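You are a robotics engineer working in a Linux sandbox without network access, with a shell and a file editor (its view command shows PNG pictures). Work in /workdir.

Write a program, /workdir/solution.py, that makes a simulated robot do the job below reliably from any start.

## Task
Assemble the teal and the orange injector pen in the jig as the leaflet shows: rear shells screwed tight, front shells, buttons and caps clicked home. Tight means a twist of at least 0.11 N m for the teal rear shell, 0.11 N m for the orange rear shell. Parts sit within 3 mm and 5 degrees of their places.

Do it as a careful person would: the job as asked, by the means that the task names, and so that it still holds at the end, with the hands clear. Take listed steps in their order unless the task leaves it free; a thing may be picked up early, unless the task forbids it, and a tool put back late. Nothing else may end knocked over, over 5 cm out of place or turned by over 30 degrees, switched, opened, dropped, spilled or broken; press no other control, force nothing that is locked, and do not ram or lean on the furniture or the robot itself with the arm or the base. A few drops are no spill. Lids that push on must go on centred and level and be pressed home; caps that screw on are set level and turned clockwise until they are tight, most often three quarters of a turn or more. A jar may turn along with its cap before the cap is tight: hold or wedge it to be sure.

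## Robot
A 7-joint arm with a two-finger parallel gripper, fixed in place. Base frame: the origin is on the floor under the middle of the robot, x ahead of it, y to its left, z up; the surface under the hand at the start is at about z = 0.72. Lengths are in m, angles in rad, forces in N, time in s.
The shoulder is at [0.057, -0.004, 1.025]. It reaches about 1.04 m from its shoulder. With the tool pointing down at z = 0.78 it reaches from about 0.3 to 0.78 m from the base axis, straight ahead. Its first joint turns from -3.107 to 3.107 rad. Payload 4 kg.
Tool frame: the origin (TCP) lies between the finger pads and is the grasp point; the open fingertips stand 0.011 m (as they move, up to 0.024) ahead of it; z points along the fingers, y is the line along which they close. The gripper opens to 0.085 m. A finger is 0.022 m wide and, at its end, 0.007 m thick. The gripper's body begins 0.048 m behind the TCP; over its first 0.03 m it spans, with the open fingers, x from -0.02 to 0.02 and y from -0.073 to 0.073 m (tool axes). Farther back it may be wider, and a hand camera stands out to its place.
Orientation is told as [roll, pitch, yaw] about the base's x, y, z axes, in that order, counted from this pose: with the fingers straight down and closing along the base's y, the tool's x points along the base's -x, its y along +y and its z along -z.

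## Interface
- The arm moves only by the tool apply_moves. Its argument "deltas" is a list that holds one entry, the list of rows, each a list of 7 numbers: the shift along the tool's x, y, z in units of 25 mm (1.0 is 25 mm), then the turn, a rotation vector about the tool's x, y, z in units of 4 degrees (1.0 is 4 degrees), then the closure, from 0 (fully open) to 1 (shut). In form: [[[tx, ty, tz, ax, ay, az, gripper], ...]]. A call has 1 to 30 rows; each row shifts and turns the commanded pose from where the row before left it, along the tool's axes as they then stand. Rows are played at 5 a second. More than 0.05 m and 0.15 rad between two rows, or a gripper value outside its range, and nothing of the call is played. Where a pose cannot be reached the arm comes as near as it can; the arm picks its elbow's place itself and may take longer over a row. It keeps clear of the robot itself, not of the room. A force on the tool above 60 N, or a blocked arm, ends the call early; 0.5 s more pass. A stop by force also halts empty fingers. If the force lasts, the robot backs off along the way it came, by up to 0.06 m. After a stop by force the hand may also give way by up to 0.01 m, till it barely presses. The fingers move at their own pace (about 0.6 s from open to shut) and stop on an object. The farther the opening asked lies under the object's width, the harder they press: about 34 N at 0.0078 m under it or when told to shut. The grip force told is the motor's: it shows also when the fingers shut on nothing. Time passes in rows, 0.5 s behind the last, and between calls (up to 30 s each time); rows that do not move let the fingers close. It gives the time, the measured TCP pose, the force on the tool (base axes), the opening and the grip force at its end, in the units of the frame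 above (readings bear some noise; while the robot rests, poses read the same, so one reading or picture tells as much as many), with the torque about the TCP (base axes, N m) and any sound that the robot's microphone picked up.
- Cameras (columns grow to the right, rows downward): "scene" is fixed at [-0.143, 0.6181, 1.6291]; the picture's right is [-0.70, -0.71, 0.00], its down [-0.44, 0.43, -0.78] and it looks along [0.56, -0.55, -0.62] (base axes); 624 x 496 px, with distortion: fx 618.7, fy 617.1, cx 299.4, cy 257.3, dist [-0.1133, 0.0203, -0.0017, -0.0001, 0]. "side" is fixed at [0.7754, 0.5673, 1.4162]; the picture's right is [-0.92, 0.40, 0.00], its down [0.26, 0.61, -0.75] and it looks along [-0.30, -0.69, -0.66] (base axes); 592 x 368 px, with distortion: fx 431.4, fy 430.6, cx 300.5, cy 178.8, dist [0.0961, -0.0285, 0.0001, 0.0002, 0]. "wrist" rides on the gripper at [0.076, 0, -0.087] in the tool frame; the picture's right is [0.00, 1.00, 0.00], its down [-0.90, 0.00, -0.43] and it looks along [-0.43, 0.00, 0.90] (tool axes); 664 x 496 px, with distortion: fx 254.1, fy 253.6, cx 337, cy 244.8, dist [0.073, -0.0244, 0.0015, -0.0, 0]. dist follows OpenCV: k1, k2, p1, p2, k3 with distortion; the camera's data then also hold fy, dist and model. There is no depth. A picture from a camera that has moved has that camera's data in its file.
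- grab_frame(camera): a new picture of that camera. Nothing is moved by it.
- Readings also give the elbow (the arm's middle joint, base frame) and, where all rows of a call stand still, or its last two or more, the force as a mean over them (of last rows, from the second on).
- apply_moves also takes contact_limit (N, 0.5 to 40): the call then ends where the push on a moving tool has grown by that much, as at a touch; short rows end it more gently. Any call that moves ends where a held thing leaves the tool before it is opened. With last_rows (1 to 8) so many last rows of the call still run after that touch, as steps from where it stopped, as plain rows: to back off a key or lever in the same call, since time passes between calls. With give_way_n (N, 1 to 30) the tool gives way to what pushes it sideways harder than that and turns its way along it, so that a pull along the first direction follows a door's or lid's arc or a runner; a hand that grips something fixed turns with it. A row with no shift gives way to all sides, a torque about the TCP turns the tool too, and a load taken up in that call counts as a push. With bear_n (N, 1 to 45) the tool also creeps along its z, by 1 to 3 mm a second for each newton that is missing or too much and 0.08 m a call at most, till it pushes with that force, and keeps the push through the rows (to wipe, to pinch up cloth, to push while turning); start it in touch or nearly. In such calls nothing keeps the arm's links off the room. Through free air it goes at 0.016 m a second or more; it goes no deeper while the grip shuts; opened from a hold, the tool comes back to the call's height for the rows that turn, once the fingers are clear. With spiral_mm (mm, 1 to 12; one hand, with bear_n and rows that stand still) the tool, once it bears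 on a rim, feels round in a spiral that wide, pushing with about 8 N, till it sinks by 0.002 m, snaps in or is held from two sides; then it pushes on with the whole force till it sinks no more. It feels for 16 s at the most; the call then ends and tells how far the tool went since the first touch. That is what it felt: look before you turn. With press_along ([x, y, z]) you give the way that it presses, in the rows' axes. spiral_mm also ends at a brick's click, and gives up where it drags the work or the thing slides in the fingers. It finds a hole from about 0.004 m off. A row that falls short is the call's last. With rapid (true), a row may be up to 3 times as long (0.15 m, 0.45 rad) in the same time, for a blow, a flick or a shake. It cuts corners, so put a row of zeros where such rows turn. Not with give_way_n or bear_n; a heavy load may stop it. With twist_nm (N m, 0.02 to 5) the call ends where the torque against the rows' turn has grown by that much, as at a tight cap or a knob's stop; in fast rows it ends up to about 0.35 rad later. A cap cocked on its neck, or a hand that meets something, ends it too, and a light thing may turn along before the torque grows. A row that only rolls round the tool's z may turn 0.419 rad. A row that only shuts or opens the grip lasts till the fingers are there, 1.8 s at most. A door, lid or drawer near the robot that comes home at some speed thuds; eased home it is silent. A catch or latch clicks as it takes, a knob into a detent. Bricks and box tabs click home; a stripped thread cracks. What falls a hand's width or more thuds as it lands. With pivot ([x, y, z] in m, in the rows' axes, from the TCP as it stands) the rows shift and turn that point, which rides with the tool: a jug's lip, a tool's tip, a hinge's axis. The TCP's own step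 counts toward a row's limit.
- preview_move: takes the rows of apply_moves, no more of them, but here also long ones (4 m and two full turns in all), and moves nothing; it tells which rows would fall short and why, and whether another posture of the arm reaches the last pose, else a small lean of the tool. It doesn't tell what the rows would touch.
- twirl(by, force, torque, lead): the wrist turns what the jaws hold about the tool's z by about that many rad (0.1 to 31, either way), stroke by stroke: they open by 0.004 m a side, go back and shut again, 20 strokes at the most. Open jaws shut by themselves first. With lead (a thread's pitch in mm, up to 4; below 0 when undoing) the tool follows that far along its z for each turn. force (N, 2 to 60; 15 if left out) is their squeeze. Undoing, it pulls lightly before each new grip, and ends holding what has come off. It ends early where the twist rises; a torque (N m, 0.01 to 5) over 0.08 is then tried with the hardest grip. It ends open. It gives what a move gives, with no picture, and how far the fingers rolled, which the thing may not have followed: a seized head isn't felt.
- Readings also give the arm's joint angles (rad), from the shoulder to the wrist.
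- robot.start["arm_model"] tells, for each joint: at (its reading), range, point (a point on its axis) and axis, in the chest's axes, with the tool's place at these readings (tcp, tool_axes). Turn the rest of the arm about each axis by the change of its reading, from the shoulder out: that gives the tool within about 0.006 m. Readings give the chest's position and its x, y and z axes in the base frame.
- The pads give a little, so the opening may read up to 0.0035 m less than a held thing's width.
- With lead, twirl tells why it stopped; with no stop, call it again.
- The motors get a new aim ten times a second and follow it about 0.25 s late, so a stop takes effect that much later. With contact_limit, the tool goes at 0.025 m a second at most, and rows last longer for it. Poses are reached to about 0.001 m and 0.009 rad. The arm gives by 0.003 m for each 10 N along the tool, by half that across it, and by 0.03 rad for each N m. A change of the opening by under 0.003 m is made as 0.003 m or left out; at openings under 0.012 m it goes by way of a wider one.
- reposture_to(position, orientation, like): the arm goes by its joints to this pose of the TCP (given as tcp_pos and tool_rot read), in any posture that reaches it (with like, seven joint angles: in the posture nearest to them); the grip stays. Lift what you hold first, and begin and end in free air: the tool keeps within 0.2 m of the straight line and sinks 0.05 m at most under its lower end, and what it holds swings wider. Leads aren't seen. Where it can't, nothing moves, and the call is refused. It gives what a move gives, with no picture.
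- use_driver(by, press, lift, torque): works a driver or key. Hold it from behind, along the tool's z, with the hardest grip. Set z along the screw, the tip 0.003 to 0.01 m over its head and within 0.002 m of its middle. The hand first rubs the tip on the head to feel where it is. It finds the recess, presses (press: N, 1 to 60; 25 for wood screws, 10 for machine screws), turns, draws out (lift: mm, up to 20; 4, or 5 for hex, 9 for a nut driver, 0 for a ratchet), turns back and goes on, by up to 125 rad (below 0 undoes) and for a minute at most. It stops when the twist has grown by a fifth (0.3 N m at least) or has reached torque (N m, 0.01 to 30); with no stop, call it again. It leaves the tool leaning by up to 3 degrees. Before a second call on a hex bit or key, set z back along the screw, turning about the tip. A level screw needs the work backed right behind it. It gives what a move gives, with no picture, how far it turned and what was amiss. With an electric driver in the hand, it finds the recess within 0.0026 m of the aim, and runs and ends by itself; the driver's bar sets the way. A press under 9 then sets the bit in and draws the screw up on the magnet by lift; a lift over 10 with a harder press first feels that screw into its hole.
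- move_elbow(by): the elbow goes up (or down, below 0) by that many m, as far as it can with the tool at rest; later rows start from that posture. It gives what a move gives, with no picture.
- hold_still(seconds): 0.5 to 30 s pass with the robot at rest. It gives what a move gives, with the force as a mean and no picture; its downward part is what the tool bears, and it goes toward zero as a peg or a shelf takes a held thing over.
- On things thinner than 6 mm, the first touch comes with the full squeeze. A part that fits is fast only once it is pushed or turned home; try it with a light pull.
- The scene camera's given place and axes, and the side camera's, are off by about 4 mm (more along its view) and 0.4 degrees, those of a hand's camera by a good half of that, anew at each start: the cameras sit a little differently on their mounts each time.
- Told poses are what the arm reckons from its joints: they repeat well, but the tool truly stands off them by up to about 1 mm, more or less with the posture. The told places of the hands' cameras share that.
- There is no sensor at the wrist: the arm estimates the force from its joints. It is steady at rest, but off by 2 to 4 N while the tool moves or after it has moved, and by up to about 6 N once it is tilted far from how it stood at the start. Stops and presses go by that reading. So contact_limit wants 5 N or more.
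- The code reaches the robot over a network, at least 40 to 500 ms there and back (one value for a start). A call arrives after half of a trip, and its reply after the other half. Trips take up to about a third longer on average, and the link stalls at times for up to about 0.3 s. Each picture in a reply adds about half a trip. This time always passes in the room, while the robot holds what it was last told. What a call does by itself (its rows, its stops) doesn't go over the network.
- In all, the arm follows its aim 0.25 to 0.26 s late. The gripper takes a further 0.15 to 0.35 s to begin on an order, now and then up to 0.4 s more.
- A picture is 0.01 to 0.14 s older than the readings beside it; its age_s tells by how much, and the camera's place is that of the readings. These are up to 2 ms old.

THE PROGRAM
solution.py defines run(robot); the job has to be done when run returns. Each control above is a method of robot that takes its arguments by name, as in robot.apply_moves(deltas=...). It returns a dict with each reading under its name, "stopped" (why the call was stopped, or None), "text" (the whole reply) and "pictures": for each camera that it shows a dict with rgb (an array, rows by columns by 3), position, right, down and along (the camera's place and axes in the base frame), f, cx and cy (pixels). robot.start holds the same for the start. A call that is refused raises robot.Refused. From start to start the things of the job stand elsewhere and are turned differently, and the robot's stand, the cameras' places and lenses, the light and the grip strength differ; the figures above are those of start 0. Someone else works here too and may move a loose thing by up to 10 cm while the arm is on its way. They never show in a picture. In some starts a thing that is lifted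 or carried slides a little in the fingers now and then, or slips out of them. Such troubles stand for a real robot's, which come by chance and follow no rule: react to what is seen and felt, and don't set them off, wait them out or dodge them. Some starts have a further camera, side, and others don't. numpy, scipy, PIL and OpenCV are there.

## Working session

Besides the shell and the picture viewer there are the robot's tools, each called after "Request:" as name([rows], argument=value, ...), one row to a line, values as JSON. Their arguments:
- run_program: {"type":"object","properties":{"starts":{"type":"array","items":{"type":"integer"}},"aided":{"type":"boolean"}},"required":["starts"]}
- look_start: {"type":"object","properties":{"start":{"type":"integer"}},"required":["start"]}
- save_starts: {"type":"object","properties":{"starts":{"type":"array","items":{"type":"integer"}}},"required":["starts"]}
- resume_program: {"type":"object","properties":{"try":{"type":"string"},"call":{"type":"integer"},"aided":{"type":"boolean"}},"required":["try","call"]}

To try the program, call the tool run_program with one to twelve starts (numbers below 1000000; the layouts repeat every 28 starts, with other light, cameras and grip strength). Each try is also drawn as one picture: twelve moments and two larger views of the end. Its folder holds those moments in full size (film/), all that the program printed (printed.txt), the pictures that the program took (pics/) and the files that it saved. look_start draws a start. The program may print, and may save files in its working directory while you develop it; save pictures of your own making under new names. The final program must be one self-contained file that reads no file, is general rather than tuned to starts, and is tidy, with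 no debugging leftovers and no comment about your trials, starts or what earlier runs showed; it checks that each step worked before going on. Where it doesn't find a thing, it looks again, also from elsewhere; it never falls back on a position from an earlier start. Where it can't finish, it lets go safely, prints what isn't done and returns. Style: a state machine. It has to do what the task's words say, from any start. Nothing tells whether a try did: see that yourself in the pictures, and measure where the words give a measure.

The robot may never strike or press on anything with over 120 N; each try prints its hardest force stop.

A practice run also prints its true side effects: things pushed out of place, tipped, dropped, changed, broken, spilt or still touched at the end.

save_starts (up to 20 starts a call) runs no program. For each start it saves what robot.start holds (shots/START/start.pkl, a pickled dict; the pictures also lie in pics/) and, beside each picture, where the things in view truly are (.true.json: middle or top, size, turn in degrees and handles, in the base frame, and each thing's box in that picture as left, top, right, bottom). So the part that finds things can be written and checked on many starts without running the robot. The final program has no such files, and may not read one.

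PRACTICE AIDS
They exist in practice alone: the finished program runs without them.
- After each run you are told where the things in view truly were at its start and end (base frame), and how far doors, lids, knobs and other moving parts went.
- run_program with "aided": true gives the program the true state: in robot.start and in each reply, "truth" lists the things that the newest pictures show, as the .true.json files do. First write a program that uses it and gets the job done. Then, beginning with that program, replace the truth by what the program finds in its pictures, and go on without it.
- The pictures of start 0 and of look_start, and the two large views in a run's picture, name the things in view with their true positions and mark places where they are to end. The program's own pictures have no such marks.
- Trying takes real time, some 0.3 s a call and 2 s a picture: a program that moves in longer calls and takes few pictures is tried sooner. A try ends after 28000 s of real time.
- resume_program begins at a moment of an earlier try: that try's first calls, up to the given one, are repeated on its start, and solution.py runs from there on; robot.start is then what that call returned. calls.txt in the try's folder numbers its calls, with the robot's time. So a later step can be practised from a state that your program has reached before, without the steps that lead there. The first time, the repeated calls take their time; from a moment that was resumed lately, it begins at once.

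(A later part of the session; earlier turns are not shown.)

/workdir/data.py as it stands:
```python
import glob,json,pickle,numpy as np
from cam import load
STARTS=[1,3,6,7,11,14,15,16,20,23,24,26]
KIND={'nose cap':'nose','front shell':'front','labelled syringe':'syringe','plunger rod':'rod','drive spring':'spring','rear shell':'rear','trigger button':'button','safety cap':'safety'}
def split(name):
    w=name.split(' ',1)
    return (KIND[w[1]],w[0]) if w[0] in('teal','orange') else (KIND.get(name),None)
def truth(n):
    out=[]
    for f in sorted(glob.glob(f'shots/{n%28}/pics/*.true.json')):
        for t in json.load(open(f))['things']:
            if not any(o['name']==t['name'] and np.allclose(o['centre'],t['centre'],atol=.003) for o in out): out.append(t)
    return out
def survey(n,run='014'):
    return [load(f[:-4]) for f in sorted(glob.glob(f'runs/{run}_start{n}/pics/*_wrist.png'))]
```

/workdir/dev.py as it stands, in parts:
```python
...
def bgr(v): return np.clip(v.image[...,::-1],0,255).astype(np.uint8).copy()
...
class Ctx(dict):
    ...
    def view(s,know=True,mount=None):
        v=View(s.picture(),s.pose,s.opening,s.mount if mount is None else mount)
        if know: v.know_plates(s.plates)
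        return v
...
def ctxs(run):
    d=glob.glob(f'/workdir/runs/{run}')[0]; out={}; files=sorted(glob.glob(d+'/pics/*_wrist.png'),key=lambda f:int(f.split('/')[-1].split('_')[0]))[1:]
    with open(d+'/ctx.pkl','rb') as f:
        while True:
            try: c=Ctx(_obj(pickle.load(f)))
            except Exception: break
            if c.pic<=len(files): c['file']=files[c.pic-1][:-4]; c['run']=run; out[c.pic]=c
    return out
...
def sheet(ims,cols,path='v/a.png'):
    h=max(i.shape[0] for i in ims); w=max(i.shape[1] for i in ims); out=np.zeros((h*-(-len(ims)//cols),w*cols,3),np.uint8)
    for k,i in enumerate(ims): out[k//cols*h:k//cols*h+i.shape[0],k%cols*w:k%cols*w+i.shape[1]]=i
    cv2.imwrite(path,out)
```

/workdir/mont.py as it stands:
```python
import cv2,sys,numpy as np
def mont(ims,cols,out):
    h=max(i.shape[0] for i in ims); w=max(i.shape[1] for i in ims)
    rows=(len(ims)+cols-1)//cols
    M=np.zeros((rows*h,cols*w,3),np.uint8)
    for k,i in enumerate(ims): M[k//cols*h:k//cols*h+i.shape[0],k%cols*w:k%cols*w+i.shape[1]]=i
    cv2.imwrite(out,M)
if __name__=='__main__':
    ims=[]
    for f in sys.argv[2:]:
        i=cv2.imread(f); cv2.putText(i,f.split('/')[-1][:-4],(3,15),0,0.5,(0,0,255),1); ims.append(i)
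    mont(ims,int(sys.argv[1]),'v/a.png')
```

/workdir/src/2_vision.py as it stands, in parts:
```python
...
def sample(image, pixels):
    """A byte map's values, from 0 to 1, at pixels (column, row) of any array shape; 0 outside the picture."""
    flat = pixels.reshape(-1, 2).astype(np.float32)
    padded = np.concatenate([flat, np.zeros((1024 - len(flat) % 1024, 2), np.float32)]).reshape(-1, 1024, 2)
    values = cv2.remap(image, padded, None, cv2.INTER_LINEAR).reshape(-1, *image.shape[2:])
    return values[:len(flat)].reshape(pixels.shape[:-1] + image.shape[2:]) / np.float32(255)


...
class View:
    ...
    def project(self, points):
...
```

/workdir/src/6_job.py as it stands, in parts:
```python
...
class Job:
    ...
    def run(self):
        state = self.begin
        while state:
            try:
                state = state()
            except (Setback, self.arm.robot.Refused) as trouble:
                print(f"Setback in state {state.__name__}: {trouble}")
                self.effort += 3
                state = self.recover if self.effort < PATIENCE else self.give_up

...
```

Request:
run_program(starts=[4200,4202,4221,4227,4201,4203,4206,4209,4213,3010,4216,1225], aided=true)

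```text
start 4200: the program ran to its end; ended at 1559 s after 894 calls; force stops 0; side effects: none; picture: runs/031_start4200/film.png
truly, at the start (base frame, m): teal nose cap middle [0.472, 0.137, 0.748], turned -106.0 degrees; teal labelled syringe middle [0.627, -0.108, 0.773], turned -160.0 degrees; plunger rod middle [0.495, -0.049, 0.749], turned -59.0 degrees; drive spring middle [0.527, -0.131, 0.737], turned -76.0 degrees; orange nose cap middle [0.621, -0.194, 0.748], turned -103.0 degrees; orange labelled syringe middle [0.486, -0.213, 0.761], turned -34.0 degrees; plunger rod middle [0.751, -0.231, 0.761], turned 43.0 degrees; drive spring middle [0.541, -0.082, 0.737], turned 66.0 degrees; teal front shell middle [0.565, 0.235, 0.767], turned -106.0 degrees; teal rear shell middle [0.624, 0.218, 0.774], turned -106.0 degrees; teal trigger button middle [0.505, 0.252, 0.74], turned -106.0 degrees; teal safety cap middle [0.532, 0.12, 0.743], turned -106.0 degrees; orange front shell middle [0.654, -0.325, 0.767], turned -103.0 degrees; orange rear shell middle [0.715, -0.338, 0.774], turned -103.0 degrees; orange trigger button middle [0.572, -0.321, 0.74], turned -136.0 degrees; orange safety cap middle [0.681, -0.208, 0.743], turned -103.0 degrees
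truly, at the end (base frame, m): teal nose cap middle [0.625, -0.01, 0.748], turned -171.0 degrees; teal labelled syringe middle [0.626, -0.01, 0.78], turned -2.0 degrees; plunger rod middle [0.626, -0.01, 0.832], turned 29.0 degrees; drive spring middle [0.627, -0.01, 0.853], turned 25.0 degrees; orange nose cap middle [0.626, -0.099, 0.748], turned -146.0 degrees; orange labelled syringe middle [0.626, -0.099, 0.78], turned -72.0 degrees; plunger rod middle [0.626, -0.099, 0.832], turned -2.0 degrees; drive spring middle [0.626, -0.098, 0.853], turned 137.0 degrees; teal front shell middle [0.625, -0.01, 0.771], turned 163.0 degrees; teal rear shell middle [0.625, -0.01, 0.84], turned -130.0 degrees; teal trigger button middle [0.625, -0.01, 0.883], turned -120.0 degrees; teal safety cap middle [0.625, -0.01, 0.886], turned -90.0 degrees; orange front shell middle [0.626, -0.099, 0.771], turned -138.0 degrees; orange rear shell middle [0.626, -0.099, 0.84], turned -137.0 degrees; orange trigger button middle [0.626, -0.099, 0.883], turned 170.0 degrees; orange safety cap middle [0.626, -0.099, 0.886], turned -125.0 degrees

start 4202: the program ran to its end; ended at 1736 s after 882 calls; force stops 0; side effects: none; picture: runs/031_start4202/film.png
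truly, at the start (base frame, m): teal nose cap middle [0.506, 0.18, 0.748], turned -89.0 degrees; teal labelled syringe middle [0.724, 0.14, 0.761], turned 161.0 degrees; plunger rod middle [0.579, 0.407, 0.749], turned -108.0 degrees; drive spring middle [0.614, 0.216, 0.749], turned 135.0 degrees; orange nose cap middle [0.556, -0.129, 0.748], turned -93.0 degrees; orange labelled syringe middle [0.528, 0.02, 0.761], turned -115.0 degrees; plunger rod middle [0.796, -0.145, 0.749], turned -135.0 degrees; drive spring middle [0.548, 0.08, 0.737], turned 81.0 degrees; teal front shell middle [0.566, 0.3, 0.767], turned -89.0 degrees; teal rear shell middle [0.628, 0.301, 0.774], turned -89.0 degrees; teal trigger button middle [0.504, 0.3, 0.74], turned -89.0 degrees; teal safety cap middle [0.568, 0.18, 0.743], turned -89.0 degrees; orange front shell middle [0.611, -0.253, 0.767], turned -93.0 degrees; orange rear shell middle [0.673, -0.256, 0.774], turned -93.0 degrees; orange trigger button middle [0.549, -0.249, 0.74], turned -93.0 degrees; orange safety cap middle [0.618, -0.133, 0.743], turned -93.0 degrees
truly, at the end (base frame, m): teal nose cap middle [0.675, 0.09, 0.748], turned -136.0 degrees; teal labelled syringe middle [0.675, 0.09, 0.78], turned 36.0 degrees; plunger rod middle [0.676, 0.001, 0.832], turned -97.0 degrees; drive spring middle [0.676, 0.0, 0.853], turned 161.0 degrees; orange nose cap middle [0.676, 0.0, 0.748], turned -31.0 degrees; orange labelled syringe middle [0.676, 0.001, 0.78], turned -72.0 degrees; plunger rod middle [0.675, 0.09, 0.832], turned 44.0 degrees; drive spring middle [0.676, 0.09, 0.853], turned 53.0 degrees; teal front shell middle [0.675, 0.09, 0.771], turned -145.0 degrees; teal rear shell middle [0.675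, 0.09, 0.84], turned -153.0 degrees; teal trigger button middle [0.675, 0.09, 0.883], turned -112.0 degrees; teal safety cap middle [0.675, 0.09, 0.886], turned -67.0 degrees; orange front shell middle [0.676, 0.0, 0.771], turned -25.0 degrees; orange rear shell middle [0.676, 0.0, 0.84], turned -41.0 degrees; orange trigger button middle [0.676, 0.0, 0.883], turned -70.0 degrees; orange safety cap middle [0.676, 0.0, 0.886], turned -110.0 degrees

start 4221: the program ran to its end; ended at 879 s after 485 calls; force stops 0; side effects: none; picture: runs/031_start4221/film.png
truly, at the start (base frame, m): teal nose cap middle [0.621, 0.153, 0.748], turned -110.0 degrees; teal labelled syringe middle [0.608, 0.028, 0.761], turned -74.0 degrees; plunger rod middle [0.558, 0.027, 0.749], turned 58.0 degrees; drive spring middle [0.528, 0.195, 0.737], turned 107.0 degrees; orange nose cap middle [0.679, -0.234, 0.748], turned -94.0 degrees; orange labelled syringe middle [0.668, -0.317, 0.773], turned -106.0 degrees; plunger rod middle [0.556, -0.38, 0.749], turned 143.0 degrees; drive spring middle [0.637, -0.156, 0.737], turned 98.0 degrees; teal front shell middle [0.721, 0.244, 0.767], turned -110.0 degrees; teal rear shell middle [0.779, 0.222, 0.774], turned -110.0 degrees; teal trigger button middle [0.663, 0.265, 0.74], turned -110.0 degrees; teal safety cap middle [0.679, 0.131, 0.743], turned -110.0 degrees; orange front shell middle [0.733, -0.358, 0.767], turned -94.0 degrees; orange rear shell middle [0.794, -0.362, 0.774], turned -94.0 degrees; orange trigger button middle [0.671, -0.354, 0.74], turned -94.0 degrees; orange safety cap middle [0.741, -0.238, 0.743], turned -94.0 degrees
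truly, at the end (base frame, m): teal nose cap middle [0.675, -0.009, 0.748], turned -125.0 degrees; teal labelled syringe middle [0.608, 0.028, 0.761], turned -74.0 degrees; plunger rod middle [0.558, 0.027, 0.749], turned 58.0 degrees; drive spring middle [0.528, 0.195, 0.737], turned 107.0 degrees; orange nose cap middle [0.676, -0.1, 0.748], turned -53.0 degrees; orange labelled syringe middle [0.668, -0.317, 0.773], turned -106.0 degrees; plunger rod middle [0.556, -0.38, 0.749], turned 143.0 degrees; drive spring middle [0.573, -0.193, 0.737], turned 167.0 degrees; teal front shell middle [0.84, 0.064, 0.734], turned -17.0 degrees; teal rear shell middle [0.779, 0.222, 0.774], turned -110.0 degrees; teal trigger button middle [0.663, 0.265, 0.74], turned -110.0 degrees; teal safety cap middle [0.679, 0.132, 0.743], turned -109.0 degrees; orange front shell middle [0.733, -0.358, 0.767], turned -94.0 degrees; orange rear shell middle [0.794, -0.362, 0.774], turned -94.0 degrees; orange trigger button middle [0.671, -0.354, 0.74], turned -94.0 degrees; orange safety cap middle [0.741, -0.238, 0.743], turned -94.0 degrees

start 4227: the program ran to its end; ended at 1921 s after 1060 calls; force stops 0; side effects: none; picture: runs/031_start4227/film.png
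truly, at the start (base frame, m): teal nose cap middle [0.55, 0.29, 0.748], turned -94.0 degrees; teal labelled syringe middle [0.426, 0.153, 0.761], turned -86.0 degrees; plunger rod middle [0.474, 0.384, 0.749], turned 156.0 degrees; drive spring middle [0.643, 0.193, 0.737], turned -30.0 degrees; orange nose cap middle [0.469, -0.01, 0.748], turned -88.0 degrees; orange labelled syringe middle [0.467, -0.086, 0.773], turned -166.0 degrees; plunger rod middle [0.565, 0.049, 0.749], turned -76.0 degrees; drive spring middle [0.506, -0.083, 0.749], turned -28.0 degrees; teal front shell middle [0.62, 0.405, 0.767], turned -94.0 degrees; teal rear shell middle [0.682, 0.401, 0.774], turned -94.0 degrees; teal trigger button middle [0.558, 0.41, 0.74], turned -94.0 degrees; teal safety cap middle [0.611, 0.286, 0.743], turned -94.0 degrees; orange front shell middle [0.536, -0.127, 0.767], turned -88.0 degrees; orange rear shell middle [0.598, -0.125, 0.774], turned -88.0 degrees; orange trigger button middle [0.474, -0.13, 0.74], turned -88.0 degrees; orange safety cap middle [0.531, -0.008, 0.743], turned -88.0 degrees
truly, at the end (base frame, m): teal nose cap middle [0.575, 0.19, 0.748], turned 174.0 degrees; teal labelled syringe middle [0.575, 0.189, 0.78], turned -167.0 degrees; plunger rod middle [0.575, 0.19, 0.832], turned 58.0 degrees; drive spring middle [0.576, 0.191, 0.853], turned -166.0 degrees; orange nose cap middle [0.575, 0.1, 0.748], turned -94.0 degrees; orange labelled syringe middle [0.575, 0.1, 0.78], turned 166.0 degrees; plunger rod middle [0.575, 0.1, 0.832], turned -115.0 degrees; drive spring middle [0.576, 0.099, 0.853], turned -61.0 degrees; teal front shell middle [0.575, 0.19, 0.771], turned 165.0 degrees; teal rear shell middle [0.575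, 0.19, 0.84], turned -157.0 degrees; teal trigger button middle [0.575, 0.19, 0.883], turned -94.0 degrees; teal safety cap middle [0.611, 0.286, 0.743], turned -94.0 degrees; orange front shell middle [0.575, 0.1, 0.771], turned -112.0 degrees; orange rear shell middle [0.575, 0.1, 0.84], turned -114.0 degrees; orange trigger button middle [0.451, 0.096, 0.728], turned 133.0 degrees; orange safety cap middle [0.531, -0.008, 0.743], turned -88.0 degrees

start 4201: the program ran to its end; ended at 1525 s after 837 calls; force stops 0; side effects: none; picture: runs/031_start4201/film.png
truly, at the start (base frame, m): teal nose cap middle [0.527, 0.055, 0.748], turned -78.0 degrees; teal labelled syringe middle [0.494, 0.261, 0.761], turned 20.0 degrees; plunger rod middle [0.746, 0.136, 0.749], turned -75.0 degrees; drive spring middle [0.76, 0.284, 0.737], turned -81.0 degrees; orange nose cap middle [0.591, -0.185, 0.748], turned -106.0 degrees; orange labelled syringe middle [0.597, -0.104, 0.773], turned -4.0 degrees; plunger rod middle [0.647, -0.035, 0.761], turned 128.0 degrees; drive spring middle [0.488, -0.307, 0.737], turned -149.0 degrees; teal front shell middle [0.562, 0.185, 0.767], turned -78.0 degrees; teal rear shell middle [0.623, 0.198, 0.774], turned -78.0 degrees; teal trigger button middle [0.501, 0.172, 0.74], turned -78.0 degrees; teal safety cap middle [0.587, 0.068, 0.743], turned -78.0 degrees; orange front shell middle [0.618, -0.317, 0.767], turned -106.0 degrees; orange rear shell middle [0.677, -0.334, 0.774], turned -106.0 degrees; orange trigger button middle [0.558, -0.3, 0.74], turned -106.0 degrees; orange safety cap middle [0.65, -0.201, 0.743], turned -106.0 degrees
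truly, at the end (base frame, m): teal nose cap middle [0.625, -0.01, 0.748], turned -132.0 degrees; teal labelled syringe middle [0.625, -0.01, 0.78], turned -55.0 degrees; plunger rod middle [0.625, -0.1, 0.832], turned -140.0 degrees; drive spring middle [0.625, -0.011, 0.853], turned 165.0 degrees; orange nose cap middle [0.625, -0.1, 0.748], turned -144.0 degrees; orange labelled syringe middle [0.625, -0.1, 0.78], turned -50.0 degrees; plunger rod middle [0.625, -0.01, 0.832], turned 162.0 degrees; drive spring middle [0.625, -0.099, 0.853], turned 158.0 degrees; teal front shell middle [0.625, -0.01, 0.771], turned -144.0 degrees; teal rear shell middle [0.625, -0.01, 0.84], turned -143.0 degrees; teal trigger button middle [0.625, -0.01, 0.883], turned -98.0 degrees; teal safety cap middle [0.625, -0.01, 0.886], turned -101.0 degrees; orange front shell middle [0.625, -0.1, 0.771], turned -124.0 degrees; orange rear shell middle [0.625, -0.1, 0.84], turned -135.0 degrees; orange trigger button middle [0.625, -0.1, 0.883], turned -86.0 degrees; orange safety cap middle [0.625, -0.1, 0.886], turned -126.0 degrees

start 4203: the program ran to its end; ended at 2122 s after 1106 calls; force stops 0; side effects: none; picture: runs/031_start4203/film.png
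truly, at the start (base frame, m): teal nose cap middle [0.648, 0.21, 0.748], turned -99.0 degrees; teal labelled syringe middle [0.58, 0.105, 0.761], turned 26.0 degrees; plunger rod middle [0.578, 0.058, 0.749], turned -20.0 degrees; drive spring middle [0.568, 0.365, 0.737], turned -5.0 degrees; orange nose cap middle [0.652, -0.098, 0.748], turned -95.0 degrees; orange labelled syringe middle [0.799, -0.119, 0.773], turned 173.0 degrees; plunger rod middle [0.707, -0.283, 0.749], turned -115.0 degrees; drive spring middle [0.67, 0.087, 0.749], turned -102.0 degrees; teal front shell middle [0.727, 0.319, 0.767], turned -99.0 degrees; teal rear shell middle [0.788, 0.31, 0.774], turned -99.0 degrees; teal trigger button middle [0.665, 0.328, 0.74], turned -99.0 degrees; teal safety cap middle [0.709, 0.2, 0.743], turned -99.0 degrees; orange front shell middle [0.704, -0.223, 0.767], turned -95.0 degrees; orange rear shell middle [0.765, -0.228, 0.774], turned -95.0 degrees; orange trigger button middle [0.642, -0.218, 0.74], turned -95.0 degrees; orange safety cap middle [0.714, -0.103, 0.743], turned -95.0 degrees
truly, at the end (base frame, m): teal nose cap middle [0.675, 0.091, 0.748], turned -152.0 degrees; teal labelled syringe middle [0.675, 0.091, 0.78], turned -19.0 degrees; plunger rod middle [0.675, 0.091, 0.832], turned -46.0 degrees; drive spring middle [0.676, 0.0, 0.853], turned -68.0 degrees; orange nose cap middle [0.675, 0.0, 0.748], turned -130.0 degrees; orange labelled syringe middle [0.675, 0.0, 0.78], turned 139.0 degrees; plunger rod middle [0.675, 0.0, 0.832], turned -135.0 degrees; drive spring middle [0.675, 0.091, 0.853], turned -98.0 degrees; teal front shell middle [0.675, 0.091, 0.771], turned -158.0 degrees; teal rear shell middle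 [0.675, 0.091, 0.84], turned -155.0 degrees; teal trigger button middle [0.675, 0.091, 0.883], turned -102.0 degrees; teal safety cap middle [0.675, 0.091, 0.886], turned -76.0 degrees; orange front shell middle [0.675, 0.0, 0.771], turned -120.0 degrees; orange rear shell middle [0.675, 0.0, 0.84], turned -76.0 degrees; orange trigger button middle [0.675, 0.0, 0.883], turned -60.0 degrees; orange safety cap middle [0.553, 0.003, 0.731], turned -59.0 degrees

start 4206: the program ran to its end; ended at 1559 s after 835 calls; force stops 0; side effects: none; picture: runs/031_start4206/film.png
truly, at the start (base frame, m): teal nose cap middle [0.573, 0.15, 0.748], turned -90.0 degrees; teal labelled syringe middle [0.518, 0.312, 0.761], turned 10.0 degrees; plunger rod middle [0.741, 0.265, 0.749], turned -115.0 degrees; drive spring middle [0.738, 0.061, 0.737], turned 21.0 degrees; orange nose cap middle [0.543, -0.178, 0.748], turned -83.0 degrees; orange labelled syringe middle [0.565, -0.021, 0.761], turned -60.0 degrees; plunger rod middle [0.742, -0.224, 0.729], turned -85.0 degrees; drive spring middle [0.675, -0.009, 0.737], turned 125.0 degrees; teal front shell middle [0.635, 0.27, 0.767], turned -90.0 degrees; teal rear shell middle [0.697, 0.27, 0.774], turned -90.0 degrees; teal trigger button middle [0.573, 0.27, 0.74], turned -90.0 degrees; teal safety cap middle [0.635, 0.15, 0.743], turned -90.0 degrees; orange front shell middle [0.62, -0.289, 0.767], turned -83.0 degrees; orange rear shell middle [0.682, -0.281, 0.774], turned -83.0 degrees; orange trigger button middle [0.541, -0.285, 0.74], turned -145.0 degrees; orange safety cap middle [0.605, -0.17, 0.743], turned -83.0 degrees
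truly, at the end (base frame, m): teal nose cap middle [0.626, 0.04, 0.748], turned -149.0 degrees; teal labelled syringe middle [0.626, 0.04, 0.78], turned -42.0 degrees; plunger rod middle [0.626, -0.05, 0.832], turned 21.0 degrees; drive spring middle [0.626, 0.039, 0.853], turned -116.0 degrees; orange nose cap middle [0.625, -0.05, 0.748], turned -114.0 degrees; orange labelled syringe middle [0.626, -0.05, 0.78], turned -114.0 degrees; plunger rod middle [0.626, 0.04, 0.832], turned -71.0 degrees; drive spring middle [0.627, -0.05, 0.853], turned 112.0 degrees; teal front shell middle [0.626, 0.04, 0.771], turned -158.0 degrees; teal rear shell middle [0.626, 0.04, 0.84], turned -156.0 degrees; teal trigger button middle [0.626, 0.04, 0.883], turned -90.0 degrees; teal safety cap middle [0.626, 0.04, 0.886], turned -70.0 degrees; orange front shell middle [0.625, -0.05, 0.771], turned -112.0 degrees; orange rear shell middle [0.625, -0.05, 0.84], turned -103.0 degrees; orange trigger button middle [0.625, -0.05, 0.883], turned -96.0 degrees; orange safety cap middle [0.625, -0.05, 0.886], turned -101.0 degrees

start 4209: the program ran to its end; ended at 2136 s after 1172 calls; force stops 0; side effects: none; picture: runs/031_start4209/film.png
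truly, at the start (base frame, m): teal nose cap middle [0.487, 0.277, 0.748], turned -92.0 degrees; teal labelled syringe middle [0.714, 0.12, 0.761], turned 39.0 degrees; plunger rod middle [0.537, 0.111, 0.749], turned 109.0 degrees; drive spring middle [0.791, 0.366, 0.737], turned -64.0 degrees; orange nose cap middle [0.566, -0.078, 0.748], turned -97.0 degrees; orange labelled syringe middle [0.647, -0.013, 0.761], turned 94.0 degrees; plunger rod middle [0.777, 0.05, 0.749], turned 40.0 degrees; drive spring middle [0.763, 0.124, 0.737], turned -78.0 degrees; teal front shell middle [0.552, 0.395, 0.767], turned -92.0 degrees; teal rear shell middle [0.614, 0.393, 0.774], turned -92.0 degrees; teal trigger button middle [0.49, 0.397, 0.74], turned -92.0 degrees; teal safety cap middle [0.549, 0.275, 0.743], turned -92.0 degrees; orange front shell middle [0.613, -0.204, 0.767], turned -97.0 degrees; orange rear shell middle [0.674, -0.212, 0.774], turned -97.0 degrees; orange trigger button middle [0.551, -0.197, 0.74], turned -97.0 degrees; orange safety cap middle [0.628, -0.085, 0.743], turned -97.0 degrees
truly, at the end (base frame, m): teal nose cap middle [0.625, 0.14, 0.748], turned -152.0 degrees; teal labelled syringe middle [0.625, 0.14, 0.78], turned 121.0 degrees; plunger rod middle [0.625, 0.14, 0.832], turned 89.0 degrees; drive spring middle [0.626, 0.05, 0.853], turned -72.0 degrees; orange nose cap middle [0.625, 0.05, 0.748], turned -77.0 degrees; orange labelled syringe middle [0.626, 0.05, 0.78], turned 49.0 degrees; plunger rod middle [0.625, 0.05, 0.832], turned 142.0 degrees; drive spring middle [0.625, 0.14, 0.853], turned -115.0 degrees; teal front shell middle [0.625, 0.14, 0.771], turned -156.0 degrees; teal rear shell middle [0.625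, 0.14, 0.84], turned 146.0 degrees; teal trigger button middle [0.625, 0.14, 0.883], turned -118.0 degrees; teal safety cap middle [0.625, 0.14, 0.887], turned -90.0 degrees; orange front shell middle [0.625, 0.05, 0.771], turned -126.0 degrees; orange rear shell middle [0.625, 0.05, 0.84], turned -125.0 degrees; orange trigger button middle [0.625, 0.05, 0.883], turned -89.0 degrees; orange safety cap middle [0.503, 0.048, 0.731], turned -83.0 degrees

start 4213: the program ran to its end; ended at 1083 s after 589 calls; force stops 0; side effects: none; picture: runs/031_start4213/film.png
truly, at the start (base frame, m): teal nose cap middle [0.542, 0.169, 0.748], turned -95.0 degrees; teal labelled syringe middle [0.763, 0.126, 0.761], turned 153.0 degrees; plunger rod middle [0.559, 0.24, 0.761], turned 161.0 degrees; drive spring middle [0.746, 0.248, 0.737], turned 29.0 degrees; orange nose cap middle [0.531, -0.122, 0.748], turned -104.0 degrees; orange labelled syringe middle [0.652, -0.356, 0.761], turned 19.0 degrees; plunger rod middle [0.624, 0.015, 0.761], turned 99.0 degrees; drive spring middle [0.5, -0.065, 0.737], turned 58.0 degrees; teal front shell middle [0.615, 0.282, 0.767], turned -95.0 degrees; teal rear shell middle [0.677, 0.277, 0.774], turned -95.0 degrees; teal trigger button middle [0.553, 0.288, 0.74], turned -95.0 degrees; teal safety cap middle [0.604, 0.163, 0.743], turned -95.0 degrees; orange front shell middle [0.561, -0.254, 0.767], turned -104.0 degrees; orange rear shell middle [0.621, -0.269, 0.774], turned -104.0 degrees; orange trigger button middle [0.501, -0.238, 0.74], turned -104.0 degrees; orange safety cap middle [0.591, -0.138, 0.743], turned -104.0 degrees
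truly, at the end (base frame, m): teal nose cap middle [0.625, 0.041, 0.748], turned -109.0 degrees; teal labelled syringe middle [0.624, 0.041, 0.78], turned -80.0 degrees; plunger rod middle [0.559, 0.24, 0.761], turned 161.0 degrees; drive spring middle [0.746, 0.248, 0.737], turned 29.0 degrees; orange nose cap middle [0.625, -0.05, 0.748], turned -96.0 degrees; orange labelled syringe middle [0.67, -0.363, 0.749], turned 19.0 degrees; plunger rod middle [0.502, 0.028, 0.749], turned 101.0 degrees; drive spring middle [0.5, -0.065, 0.737], turned 58.0 degrees; teal front shell middle [0.625, 0.04, 0.771], turned -116.0 degrees; teal rear shell middle [0.677, 0.277, 0.774], turned -95.0 degrees; teal trigger button middle [0.553, 0.288, 0.74], turned -95.0 degrees; teal safety cap middle [0.604, 0.163, 0.743], turned -95.0 degrees; orange front shell middle [0.625, -0.05, 0.771], turned -84.0 degrees; orange rear shell middle [0.621, -0.269, 0.774], turned -104.0 degrees; orange trigger button middle [0.501, -0.238, 0.74], turned -104.0 degrees; orange safety cap middle [0.591, -0.138, 0.743], turned -104.0 degrees

start 3010: the program ran to its end; ended at 1347 s after 715 calls; force stops 0; side effects: none; picture: runs/031_start3010/film.png
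truly, at the start (base frame, m): teal nose cap middle [0.472, 0.078, 0.748], turned -112.0 degrees; teal labelled syringe middle [0.665, -0.203, 0.761], turned 82.0 degrees; plunger rod middle [0.632, 0.091, 0.761], turned 49.0 degrees; drive spring middle [0.721, 0.156, 0.737], turned 164.0 degrees; orange nose cap middle [0.484, -0.338, 0.748], turned -106.0 degrees; orange labelled syringe middle [0.491, -0.382, 0.773], turned 150.0 degrees; plunger rod middle [0.727, -0.324, 0.749], turned -127.0 degrees; drive spring middle [0.463, -0.061, 0.737], turned -85.0 degrees; teal front shell middle [0.574, 0.166, 0.767], turned -112.0 degrees; teal rear shell middle [0.632, 0.143, 0.774], turned -112.0 degrees; teal trigger button middle [0.517, 0.189, 0.74], turned -112.0 degrees; teal safety cap middle [0.53, 0.055, 0.743], turned -112.0 degrees; orange front shell middle [0.511, -0.471, 0.767], turned -106.0 degrees; orange rear shell middle [0.57, -0.488, 0.774], turned -106.0 degrees; orange trigger button middle [0.451, -0.454, 0.74], turned -106.0 degrees; orange safety cap middle [0.543, -0.355, 0.743], turned -106.0 degrees
truly, at the end (base frame, m): teal nose cap middle [0.575, -0.11, 0.748], turned -133.0 degrees; teal labelled syringe middle [0.575, -0.109, 0.78], turned 102.0 degrees; plunger rod middle [0.575, -0.11, 0.832], turned -30.0 degrees; drive spring middle [0.721, 0.156, 0.737], turned 164.0 degrees; orange nose cap middle [0.575, -0.2, 0.748], turned -38.0 degrees; orange labelled syringe middle [0.576, -0.2, 0.78], turned -161.0 degrees; plunger rod middle [0.758, -0.319, 0.729], turned 17.0 degrees; drive spring middle [0.463, -0.061, 0.737], turned -85.0 degrees; teal front shell middle [0.575, -0.11, 0.771], turned -139.0 degrees;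 teal rear shell middle [0.632, 0.143, 0.774], turned -112.0 degrees; teal trigger button middle [0.517, 0.189, 0.74], turned -112.0 degrees; teal safety cap middle [0.53, 0.055, 0.743], turned -112.0 degrees; orange front shell middle [0.575, -0.2, 0.771], turned -98.0 degrees; orange rear shell middle [0.57, -0.488, 0.774], turned -106.0 degrees; orange trigger button middle [0.451, -0.454, 0.74], turned -106.0 degrees; orange safety cap middle [0.543, -0.355, 0.743], turned -106.0 degrees

start 4216: the program ran to its end; ended at 1481 s after 753 calls; force stops 0; side effects: none; picture: runs/031_start4216/film.png
truly, at the start (base frame, m): teal nose cap middle [0.531, 0.173, 0.748], turned -128.0 degrees; teal labelled syringe middle [0.529, -0.012, 0.761], turned -89.0 degrees; plunger rod middle [0.618, 0.114, 0.761], turned 171.0 degrees; drive spring middle [0.718, -0.058, 0.737], turned -145.0 degrees; orange nose cap middle [0.443, -0.244, 0.748], turned -76.0 degrees; orange labelled syringe middle [0.714, -0.413, 0.761], turned 114.0 degrees; plunger rod middle [0.65, -0.107, 0.761], turned -107.0 degrees; drive spring middle [0.413, -0.336, 0.728], turned 105.0 degrees; teal front shell middle [0.654, 0.23, 0.767], turned -128.0 degrees; teal rear shell middle [0.703, 0.192, 0.774], turned -128.0 degrees; teal trigger button middle [0.626, 0.273, 0.74], turned 101.0 degrees; teal safety cap middle [0.58, 0.135, 0.743], turned -128.0 degrees; orange front shell middle [0.533, -0.345, 0.767], turned -76.0 degrees; orange rear shell middle [0.593, -0.33, 0.774], turned -76.0 degrees; orange trigger button middle [0.473, -0.36, 0.74], turned -76.0 degrees; orange safety cap middle [0.503, -0.229, 0.743], turned -76.0 degrees
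truly, at the end (base frame, m): teal nose cap middle [0.626, -0.01, 0.748], turned -147.0 degrees; teal labelled syringe middle [0.626, -0.01, 0.78], turned -89.0 degrees; plunger rod middle [0.626, -0.01, 0.832], turned 159.0 degrees; drive spring middle [0.627, -0.01, 0.853], turned -45.0 degrees; orange nose cap middle [0.625, -0.1, 0.748], turned -54.0 degrees; orange labelled syringe middle [0.626, -0.1, 0.78], turned 164.0 degrees; plunger rod middle [0.626, -0.1, 0.832], turned -108.0 degrees; drive spring middle [0.413, -0.336, 0.728], turned 105.0 degrees; teal front shell middle [0.626, -0.01, 0.771], turned -133.0 degrees; teal rear shell middle [0.703, 0.192, 0.774], turned -128.0 degrees; teal trigger button middle [0.626, 0.273, 0.74], turned 101.0 degrees; teal safety cap middle [0.58, 0.135, 0.743], turned -128.0 degrees; orange front shell middle [0.625, -0.1, 0.771], turned -52.0 degrees; orange rear shell middle [0.593, -0.33, 0.774], turned -76.0 degrees; orange trigger button middle [0.473, -0.36, 0.74], turned -76.0 degrees; orange safety cap middle [0.503, -0.229, 0.743], turned -76.0 degrees

start 1225: the program ran to its end; ended at 1367 s after 768 calls; force stops 0; side effects: none; picture: runs/031_start1225/film.png
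truly, at the start (base frame, m): teal nose cap middle [0.621, 0.153, 0.748], turned -110.0 degrees; teal labelled syringe middle [0.608, 0.028, 0.761], turned -74.0 degrees; plunger rod middle [0.558, 0.027, 0.749], turned 58.0 degrees; drive spring middle [0.528, 0.195, 0.737], turned 107.0 degrees; orange nose cap middle [0.679, -0.234, 0.748], turned -94.0 degrees; orange labelled syringe middle [0.668, -0.317, 0.773], turned -106.0 degrees; plunger rod middle [0.556, -0.38, 0.749], turned 143.0 degrees; drive spring middle [0.637, -0.156, 0.737], turned 98.0 degrees; teal front shell middle [0.721, 0.244, 0.767], turned -110.0 degrees; teal rear shell middle [0.779, 0.222, 0.774], turned -110.0 degrees; teal trigger button middle [0.663, 0.265, 0.74], turned -110.0 degrees; teal safety cap middle [0.679, 0.131, 0.743], turned -110.0 degrees; orange front shell middle [0.733, -0.358, 0.767], turned -94.0 degrees; orange rear shell middle [0.794, -0.362, 0.774], turned -94.0 degrees; orange trigger button middle [0.671, -0.354, 0.74], turned -94.0 degrees; orange safety cap middle [0.741, -0.238, 0.743], turned -94.0 degrees
truly, at the end (base frame, m): teal nose cap middle [0.675, -0.01, 0.748], turned -169.0 degrees; teal labelled syringe middle [0.676, -0.009, 0.78], turned -122.0 degrees; plunger rod middle [0.676, -0.009, 0.832], turned -3.0 degrees; drive spring middle [0.677, -0.098, 0.853], turned 67.0 degrees; orange nose cap middle [0.675, -0.1, 0.748], turned -111.0 degrees; orange labelled syringe middle [0.676, -0.099, 0.78], turned -146.0 degrees; plunger rod middle [0.676, -0.099, 0.832], turned 113.0 degrees; drive spring middle [0.675, -0.009, 0.853], turned 170.0 degrees; teal front shell middle [0.675, -0.01, 0.771], turned -174.0 degrees;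 teal rear shell middle [0.675, -0.01, 0.84], turned 167.0 degrees; teal trigger button middle [0.675, -0.01, 0.883], turned -134.0 degrees; teal safety cap middle [0.675, -0.01, 0.886], turned -92.0 degrees; orange front shell middle [0.675, -0.1, 0.771], turned -133.0 degrees; orange rear shell middle [0.675, -0.1, 0.84], turned -166.0 degrees; orange trigger button middle [0.675, -0.1, 0.883], turned -90.0 degrees; orange safety cap middle [0.675, -0.1, 0.886], turned -39.0 degrees
```

```bash
cd /workdir; for d in runs/031_*; do echo "== $d"; grep -E "Setback|Not done|Both|Traceback|END|INJECT|Error" $d/printed.txt | grep -v "injected drop" | sed 's/Setback in state //' | cut -c1-100 | uniq -c | sed 's/^ *//' ; done
```

```text
== runs/031_start1225
1 INJECT belief plunger rod [557.0, 27.0, 720.0] by [23.0, -31.0, 0.0]
1 approach: the plunger rod is not where it was
1 INJECT drop plunger rod at [557.0, 26.0, 896.0] row 1/9
1 INJECT drop teal rear shell at [742.0, 120.0, 973.0] row 6/13
1 INJECT drop teal trigger button at [663.0, 264.0, 884.0] row 1/14
1 Both pens are assembled.
1 END 1367.0 cpu 183.279622308 
== runs/031_start3010
1 INJECT belief teal syringe [665.0, -203.0, 720.0] by [61.0, 40.0, 0.0]
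1 approach: the teal syringe is not where it was
1 INJECT drop orange syringe at [492.0, -382.0, 948.0] row 2/11
1 INJECT drop plunger rod at [724.0, -322.0, 919.0] row 2/11
7 choose: no way to bring the plunger rod to its seat is open
1 Not done: plunger rod of the orange pen, spring of the teal pen, spring of the orange pen, rear shel
1 END 1347.0 cpu 322.19483762 
== runs/031_start4200
1 INJECT drop teal front shell at [565.0, 235.0, 913.0] row 2/12
1 INJECT drop teal syringe at [458.0, -115.0, 946.0] row 3/11
1 INJECT belief plunger rod [494.0, -48.0, 720.0] by [-31.0, 43.0, 0.0]
1 approach: the plunger rod is not where it was
1 INJECT drop spring at [541.0, -117.0, 926.0] row 4/11
1 Both pens are assembled.
1 END 1558.7 cpu 225.421128746 
== runs/031_start4201
1 INJECT drop orange front shell at [627.0, -251.0, 911.0] row 4/11
1 INJECT drop plunger rod at [605.0, -19.0, 915.0] row 5/9
1 INJECT belief spring [489.0, -307.0, 720.0] by [19.0, -90.0, 0.0]
1 approach: the spring is not where it was
1 INJECT drop orange safety cap at [649.0, -202.0, 888.0] row 1/10
1 Both pens are assembled.
1 END 1524.7 cpu 201.298418044 
== runs/031_start4202
1 INJECT drop teal nose cap at [559.0, 159.0, 898.0] row 4/11
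1 check: the teal nose cap is not seen where it was let go
1 INJECT belief orange syringe [528.0, 20.0, 720.0] by [33.0, 6.0, 0.0]
1 approach: the orange syringe is not where it was
1 INJECT drop plunger rod at [771.0, -82.0, 919.0] row 4/12
1 INJECT drop spring at [580.0, 83.0, 928.0] row 5/13
1 Both pens are assembled.
1 END 1736.1 cpu 232.066623723 
== runs/031_start4203
1 INJECT drop plunger rod at [578.0, 58.0, 916.0] row 2/9
1 INJECT belief spring [568.0, 365.0, 720.0] by [-64.0, 44.0, 0.0]
1 approach: the spring is not where it was
1 INJECT drop spring at [567.0, 365.0, 917.0] row 2/18
1 INJECT drop orange safety cap at [706.0, -76.0, 954.0] row 5/13
5 insert: the orange safety cap is caught above its place
1 Not done: safety cap of the orange pen
1 END 2121.5 cpu 256.886230917 
== runs/031_start4206
1 INJECT drop teal syringe at [519.0, 312.0, 946.0] row 2/13
1 INJECT belief spring [737.0, 60.0, 720.0] by [4.0, -46.0, 0.0]
1 approach: the spring is not where it was
1 INJECT drop spring at [614.0, -38.0, 927.0] row 8/12
1 INJECT drop teal trigger button at [581.0, 251.0, 946.0] row 4/13
1 Both pens are assembled.
1 END 1558.6 cpu 204.916121019 
== runs/031_start4209
1 INJECT drop teal syringe at [642.0, 138.0, 946.0] row 9/14
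1 INJECT belief orange syringe [647.0, -13.0, 720.0] by [50.0, -22.0, 0.0]
1 approach: the orange syringe is not where it was
1 INJECT drop plunger rod at [537.0, 111.0, 856.0] row 0/9
1 INJECT drop orange safety cap at [627.0, -85.0, 954.0] row 3/11
6 insert: the orange safety cap is caught above its place
1 Not done: safety cap of the orange pen
1 END 2136.4 cpu 285.254380782 
== runs/031_start4213
1 INJECT drop orange syringe at [657.0, -302.0, 951.0] row 5/24
7 choose: the orange syringe is not found
1 Not done: syringe of the orange pen, plunger rod of the teal pen, plunger rod of the orange pen, spr
1 END 1083.1 cpu 254.355205571 
== runs/031_start4216
1 INJECT belief orange syringe [714.0, -413.0, 720.0] by [30.0, 79.0, 0.0]
1 approach: the orange syringe is not where it was
1 choose: the orange syringe is not found
8 choose: the spring is not found
1 Not done: spring of the orange pen, rear shell of the teal pen, rear shell of the orange pen, trigge
1 END 1480.4 cpu 318.474330442 
== runs/031_start4221
1 INJECT drop teal front shell at [683.0, 11.0, 912.0] row 8/12
7 choose: the teal front shell is not found
1 Not done: front shell of the teal pen, front shell of the orange pen, syringe of the teal pen, syrin
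1 END 878.6 cpu 244.416003098 
== runs/031_start4227
1 INJECT belief teal syringe [426.0, 153.0, 720.0] by [-8.0, -22.0, 0.0]
1 approach: the teal syringe is not where it was
1 INJECT drop spring at [506.0, -82.0, 835.0] row 0/12
1 INJECT drop orange trigger button at [500.0, -94.0, 948.0] row 5/15
6 insert: the orange trigger button is caught above its place
1 Not done: trigger button of the orange pen, safety cap of the teal pen, safety cap of the orange pen
1 END 1921.4 cpu 255.894938561 
```

```bash
cd /workdir && grep -E "^survey|mount|^     spring|Setback|INJ" runs/031_start4216/printed.txt | cut -c1-150 | head -30; cat > t57.py <<'E'
# crops of a place in the survey pictures nearest to it:  run x y z [first pic] 
from dev import *
C=ctxs(sys.argv[1]); at=np.array([float(a) for a in sys.argv[2:5]]); lo=int(sys.argv[5]); hi=int(sys.argv[6])
V=[(c,c.view(bool(c.plates))) for k,c in C.items() if lo<=k<=hi]
V=[(c,v) for c,v in V if sample(v.clear,v.project(at[None]))[0]>0]; V.sort(key=lambda cv:np.linalg.norm(cv[1].eye-at)); ims=[]
for c,v in V[:4]:
    x,y=np.int32(v.project(at[None])[0]); s=3
    for im in (bgr(v),cv2.merge([v.looks['teal']|v.looks['orange'],v.looks.get('pale',v.looks['grey']),v.looks['dark']//2])):
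        im=cv2.resize(cv2.copyMakeBorder(im,55,55,55,55,0)[y:y+110,x:x+110],None,fx=s,fy=s,interpolation=cv2.INTER_CUBIC); cv2.putText(im,f'{c.pic} {np.linalg.norm(v.eye-at):.2f}',(5,20),0,0.6,(0,255,255),2); ims.append(im)
sheet(ims,4,sys.argv[7] if len(sys.argv)>7 else 'v/a.png')
E
export OMP_NUM_THREADS=1; python3 t57.py 031_start4216 .413 -.336 .728 1 25 v/a.png; python3 t57.py 031_start4221 .84 .064 .734 50 100 v/b.png;  python3 t57.py 031_start4213 .67 -.363 .749 80 120 v/c.png; python3 t57.py 031_start3010 .758 -.319 .729 150 200 v/d.png; python3 -c "
import cv2,numpy as np
cv2.imwrite('v/a.png',np.vstack([cv2.imread('v/a.png'),cv2.imread('v/b.png')])); cv2.imwrite('v/c.png',np.vstack([cv2.imread('v/c.png'),cv2.imread('v/d.png')]))"
```

```text
survey [call 2 t 13.3 cpu 0] 
   mount [0.2, 0.3, -4.9, -1.4, 1.3, -0.1] missing [('spring', None)] posts 16
     spring [718.0, -57.0, 737.0] [0.0, 0.0, 1.0] (0.95, 0.32, 16.7)
INJECT belief orange syringe [714.0, -413.0, 720.0] by [30.0, 79.0, 0.0]
Setback in state approach: the orange syringe is not where it was
survey [call 205 t 395.2 cpu 86] 
   mount [0.2, 0.3, -4.9, -1.4, 1.3, -0.1] missing [('syringe', 'orange'), ('spring', None)] posts 16
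     spring [718.0, -58.0, 737.0] [0.0, 0.0, 1.0] (0.93, 0.24, 13.2)
Setback in state choose: the orange syringe is not found
survey [call 263 t 517.0 cpu 115] 
   mount [0.2, 0.3, -4.9, -1.4, 1.3, -0.1] missing [('spring', None)] posts 16
     spring [718.0, -58.0, 737.0] [0.0, 0.0, 1.0] (0.94, 0.25, 11.6)
Setback in state choose: the spring is not found
survey [call 397 t 761.7 cpu 156] 
   mount [0.2, 0.3, -4.9, -1.4, 1.3, -0.1] missing [('spring', None)] posts 16
Setback in state choose: the spring is not found
survey [call 448 t 864.0 cpu 180] 
   mount [0.2, 0.3, -4.9, -1.4, 1.3, -0.1] missing [('spring', None)] posts 16
Setback in state choose: the spring is not found
survey [call 502 t 970.4 cpu 203] 
   mount [0.2, 0.3, -4.9, -1.4, 1.3, -0.1] missing [('spring', None)] posts 16
Setback in state choose: the spring is not found
survey [call 552 t 1075.3 cpu 227] 
   mount [0.2, 0.3, -4.9, -1.4, 1.3, -0.1] missing [('spring', None)] posts 16
Setback in state choose: the spring is not found
survey [call 606 t 1179.5 cpu 250] 
   mount [0.2, 0.3, -4.9, -1.4, 1.3, -0.1] missing [('spring', None)] posts 16
Setback in state choose: the spring is not found
survey [call 656 t 1282.7 cpu 275] 
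   mount [0.2, 0.3, -4.9, -1.4, 1.3, -0.1] missing [('spring', None)] posts 16
```

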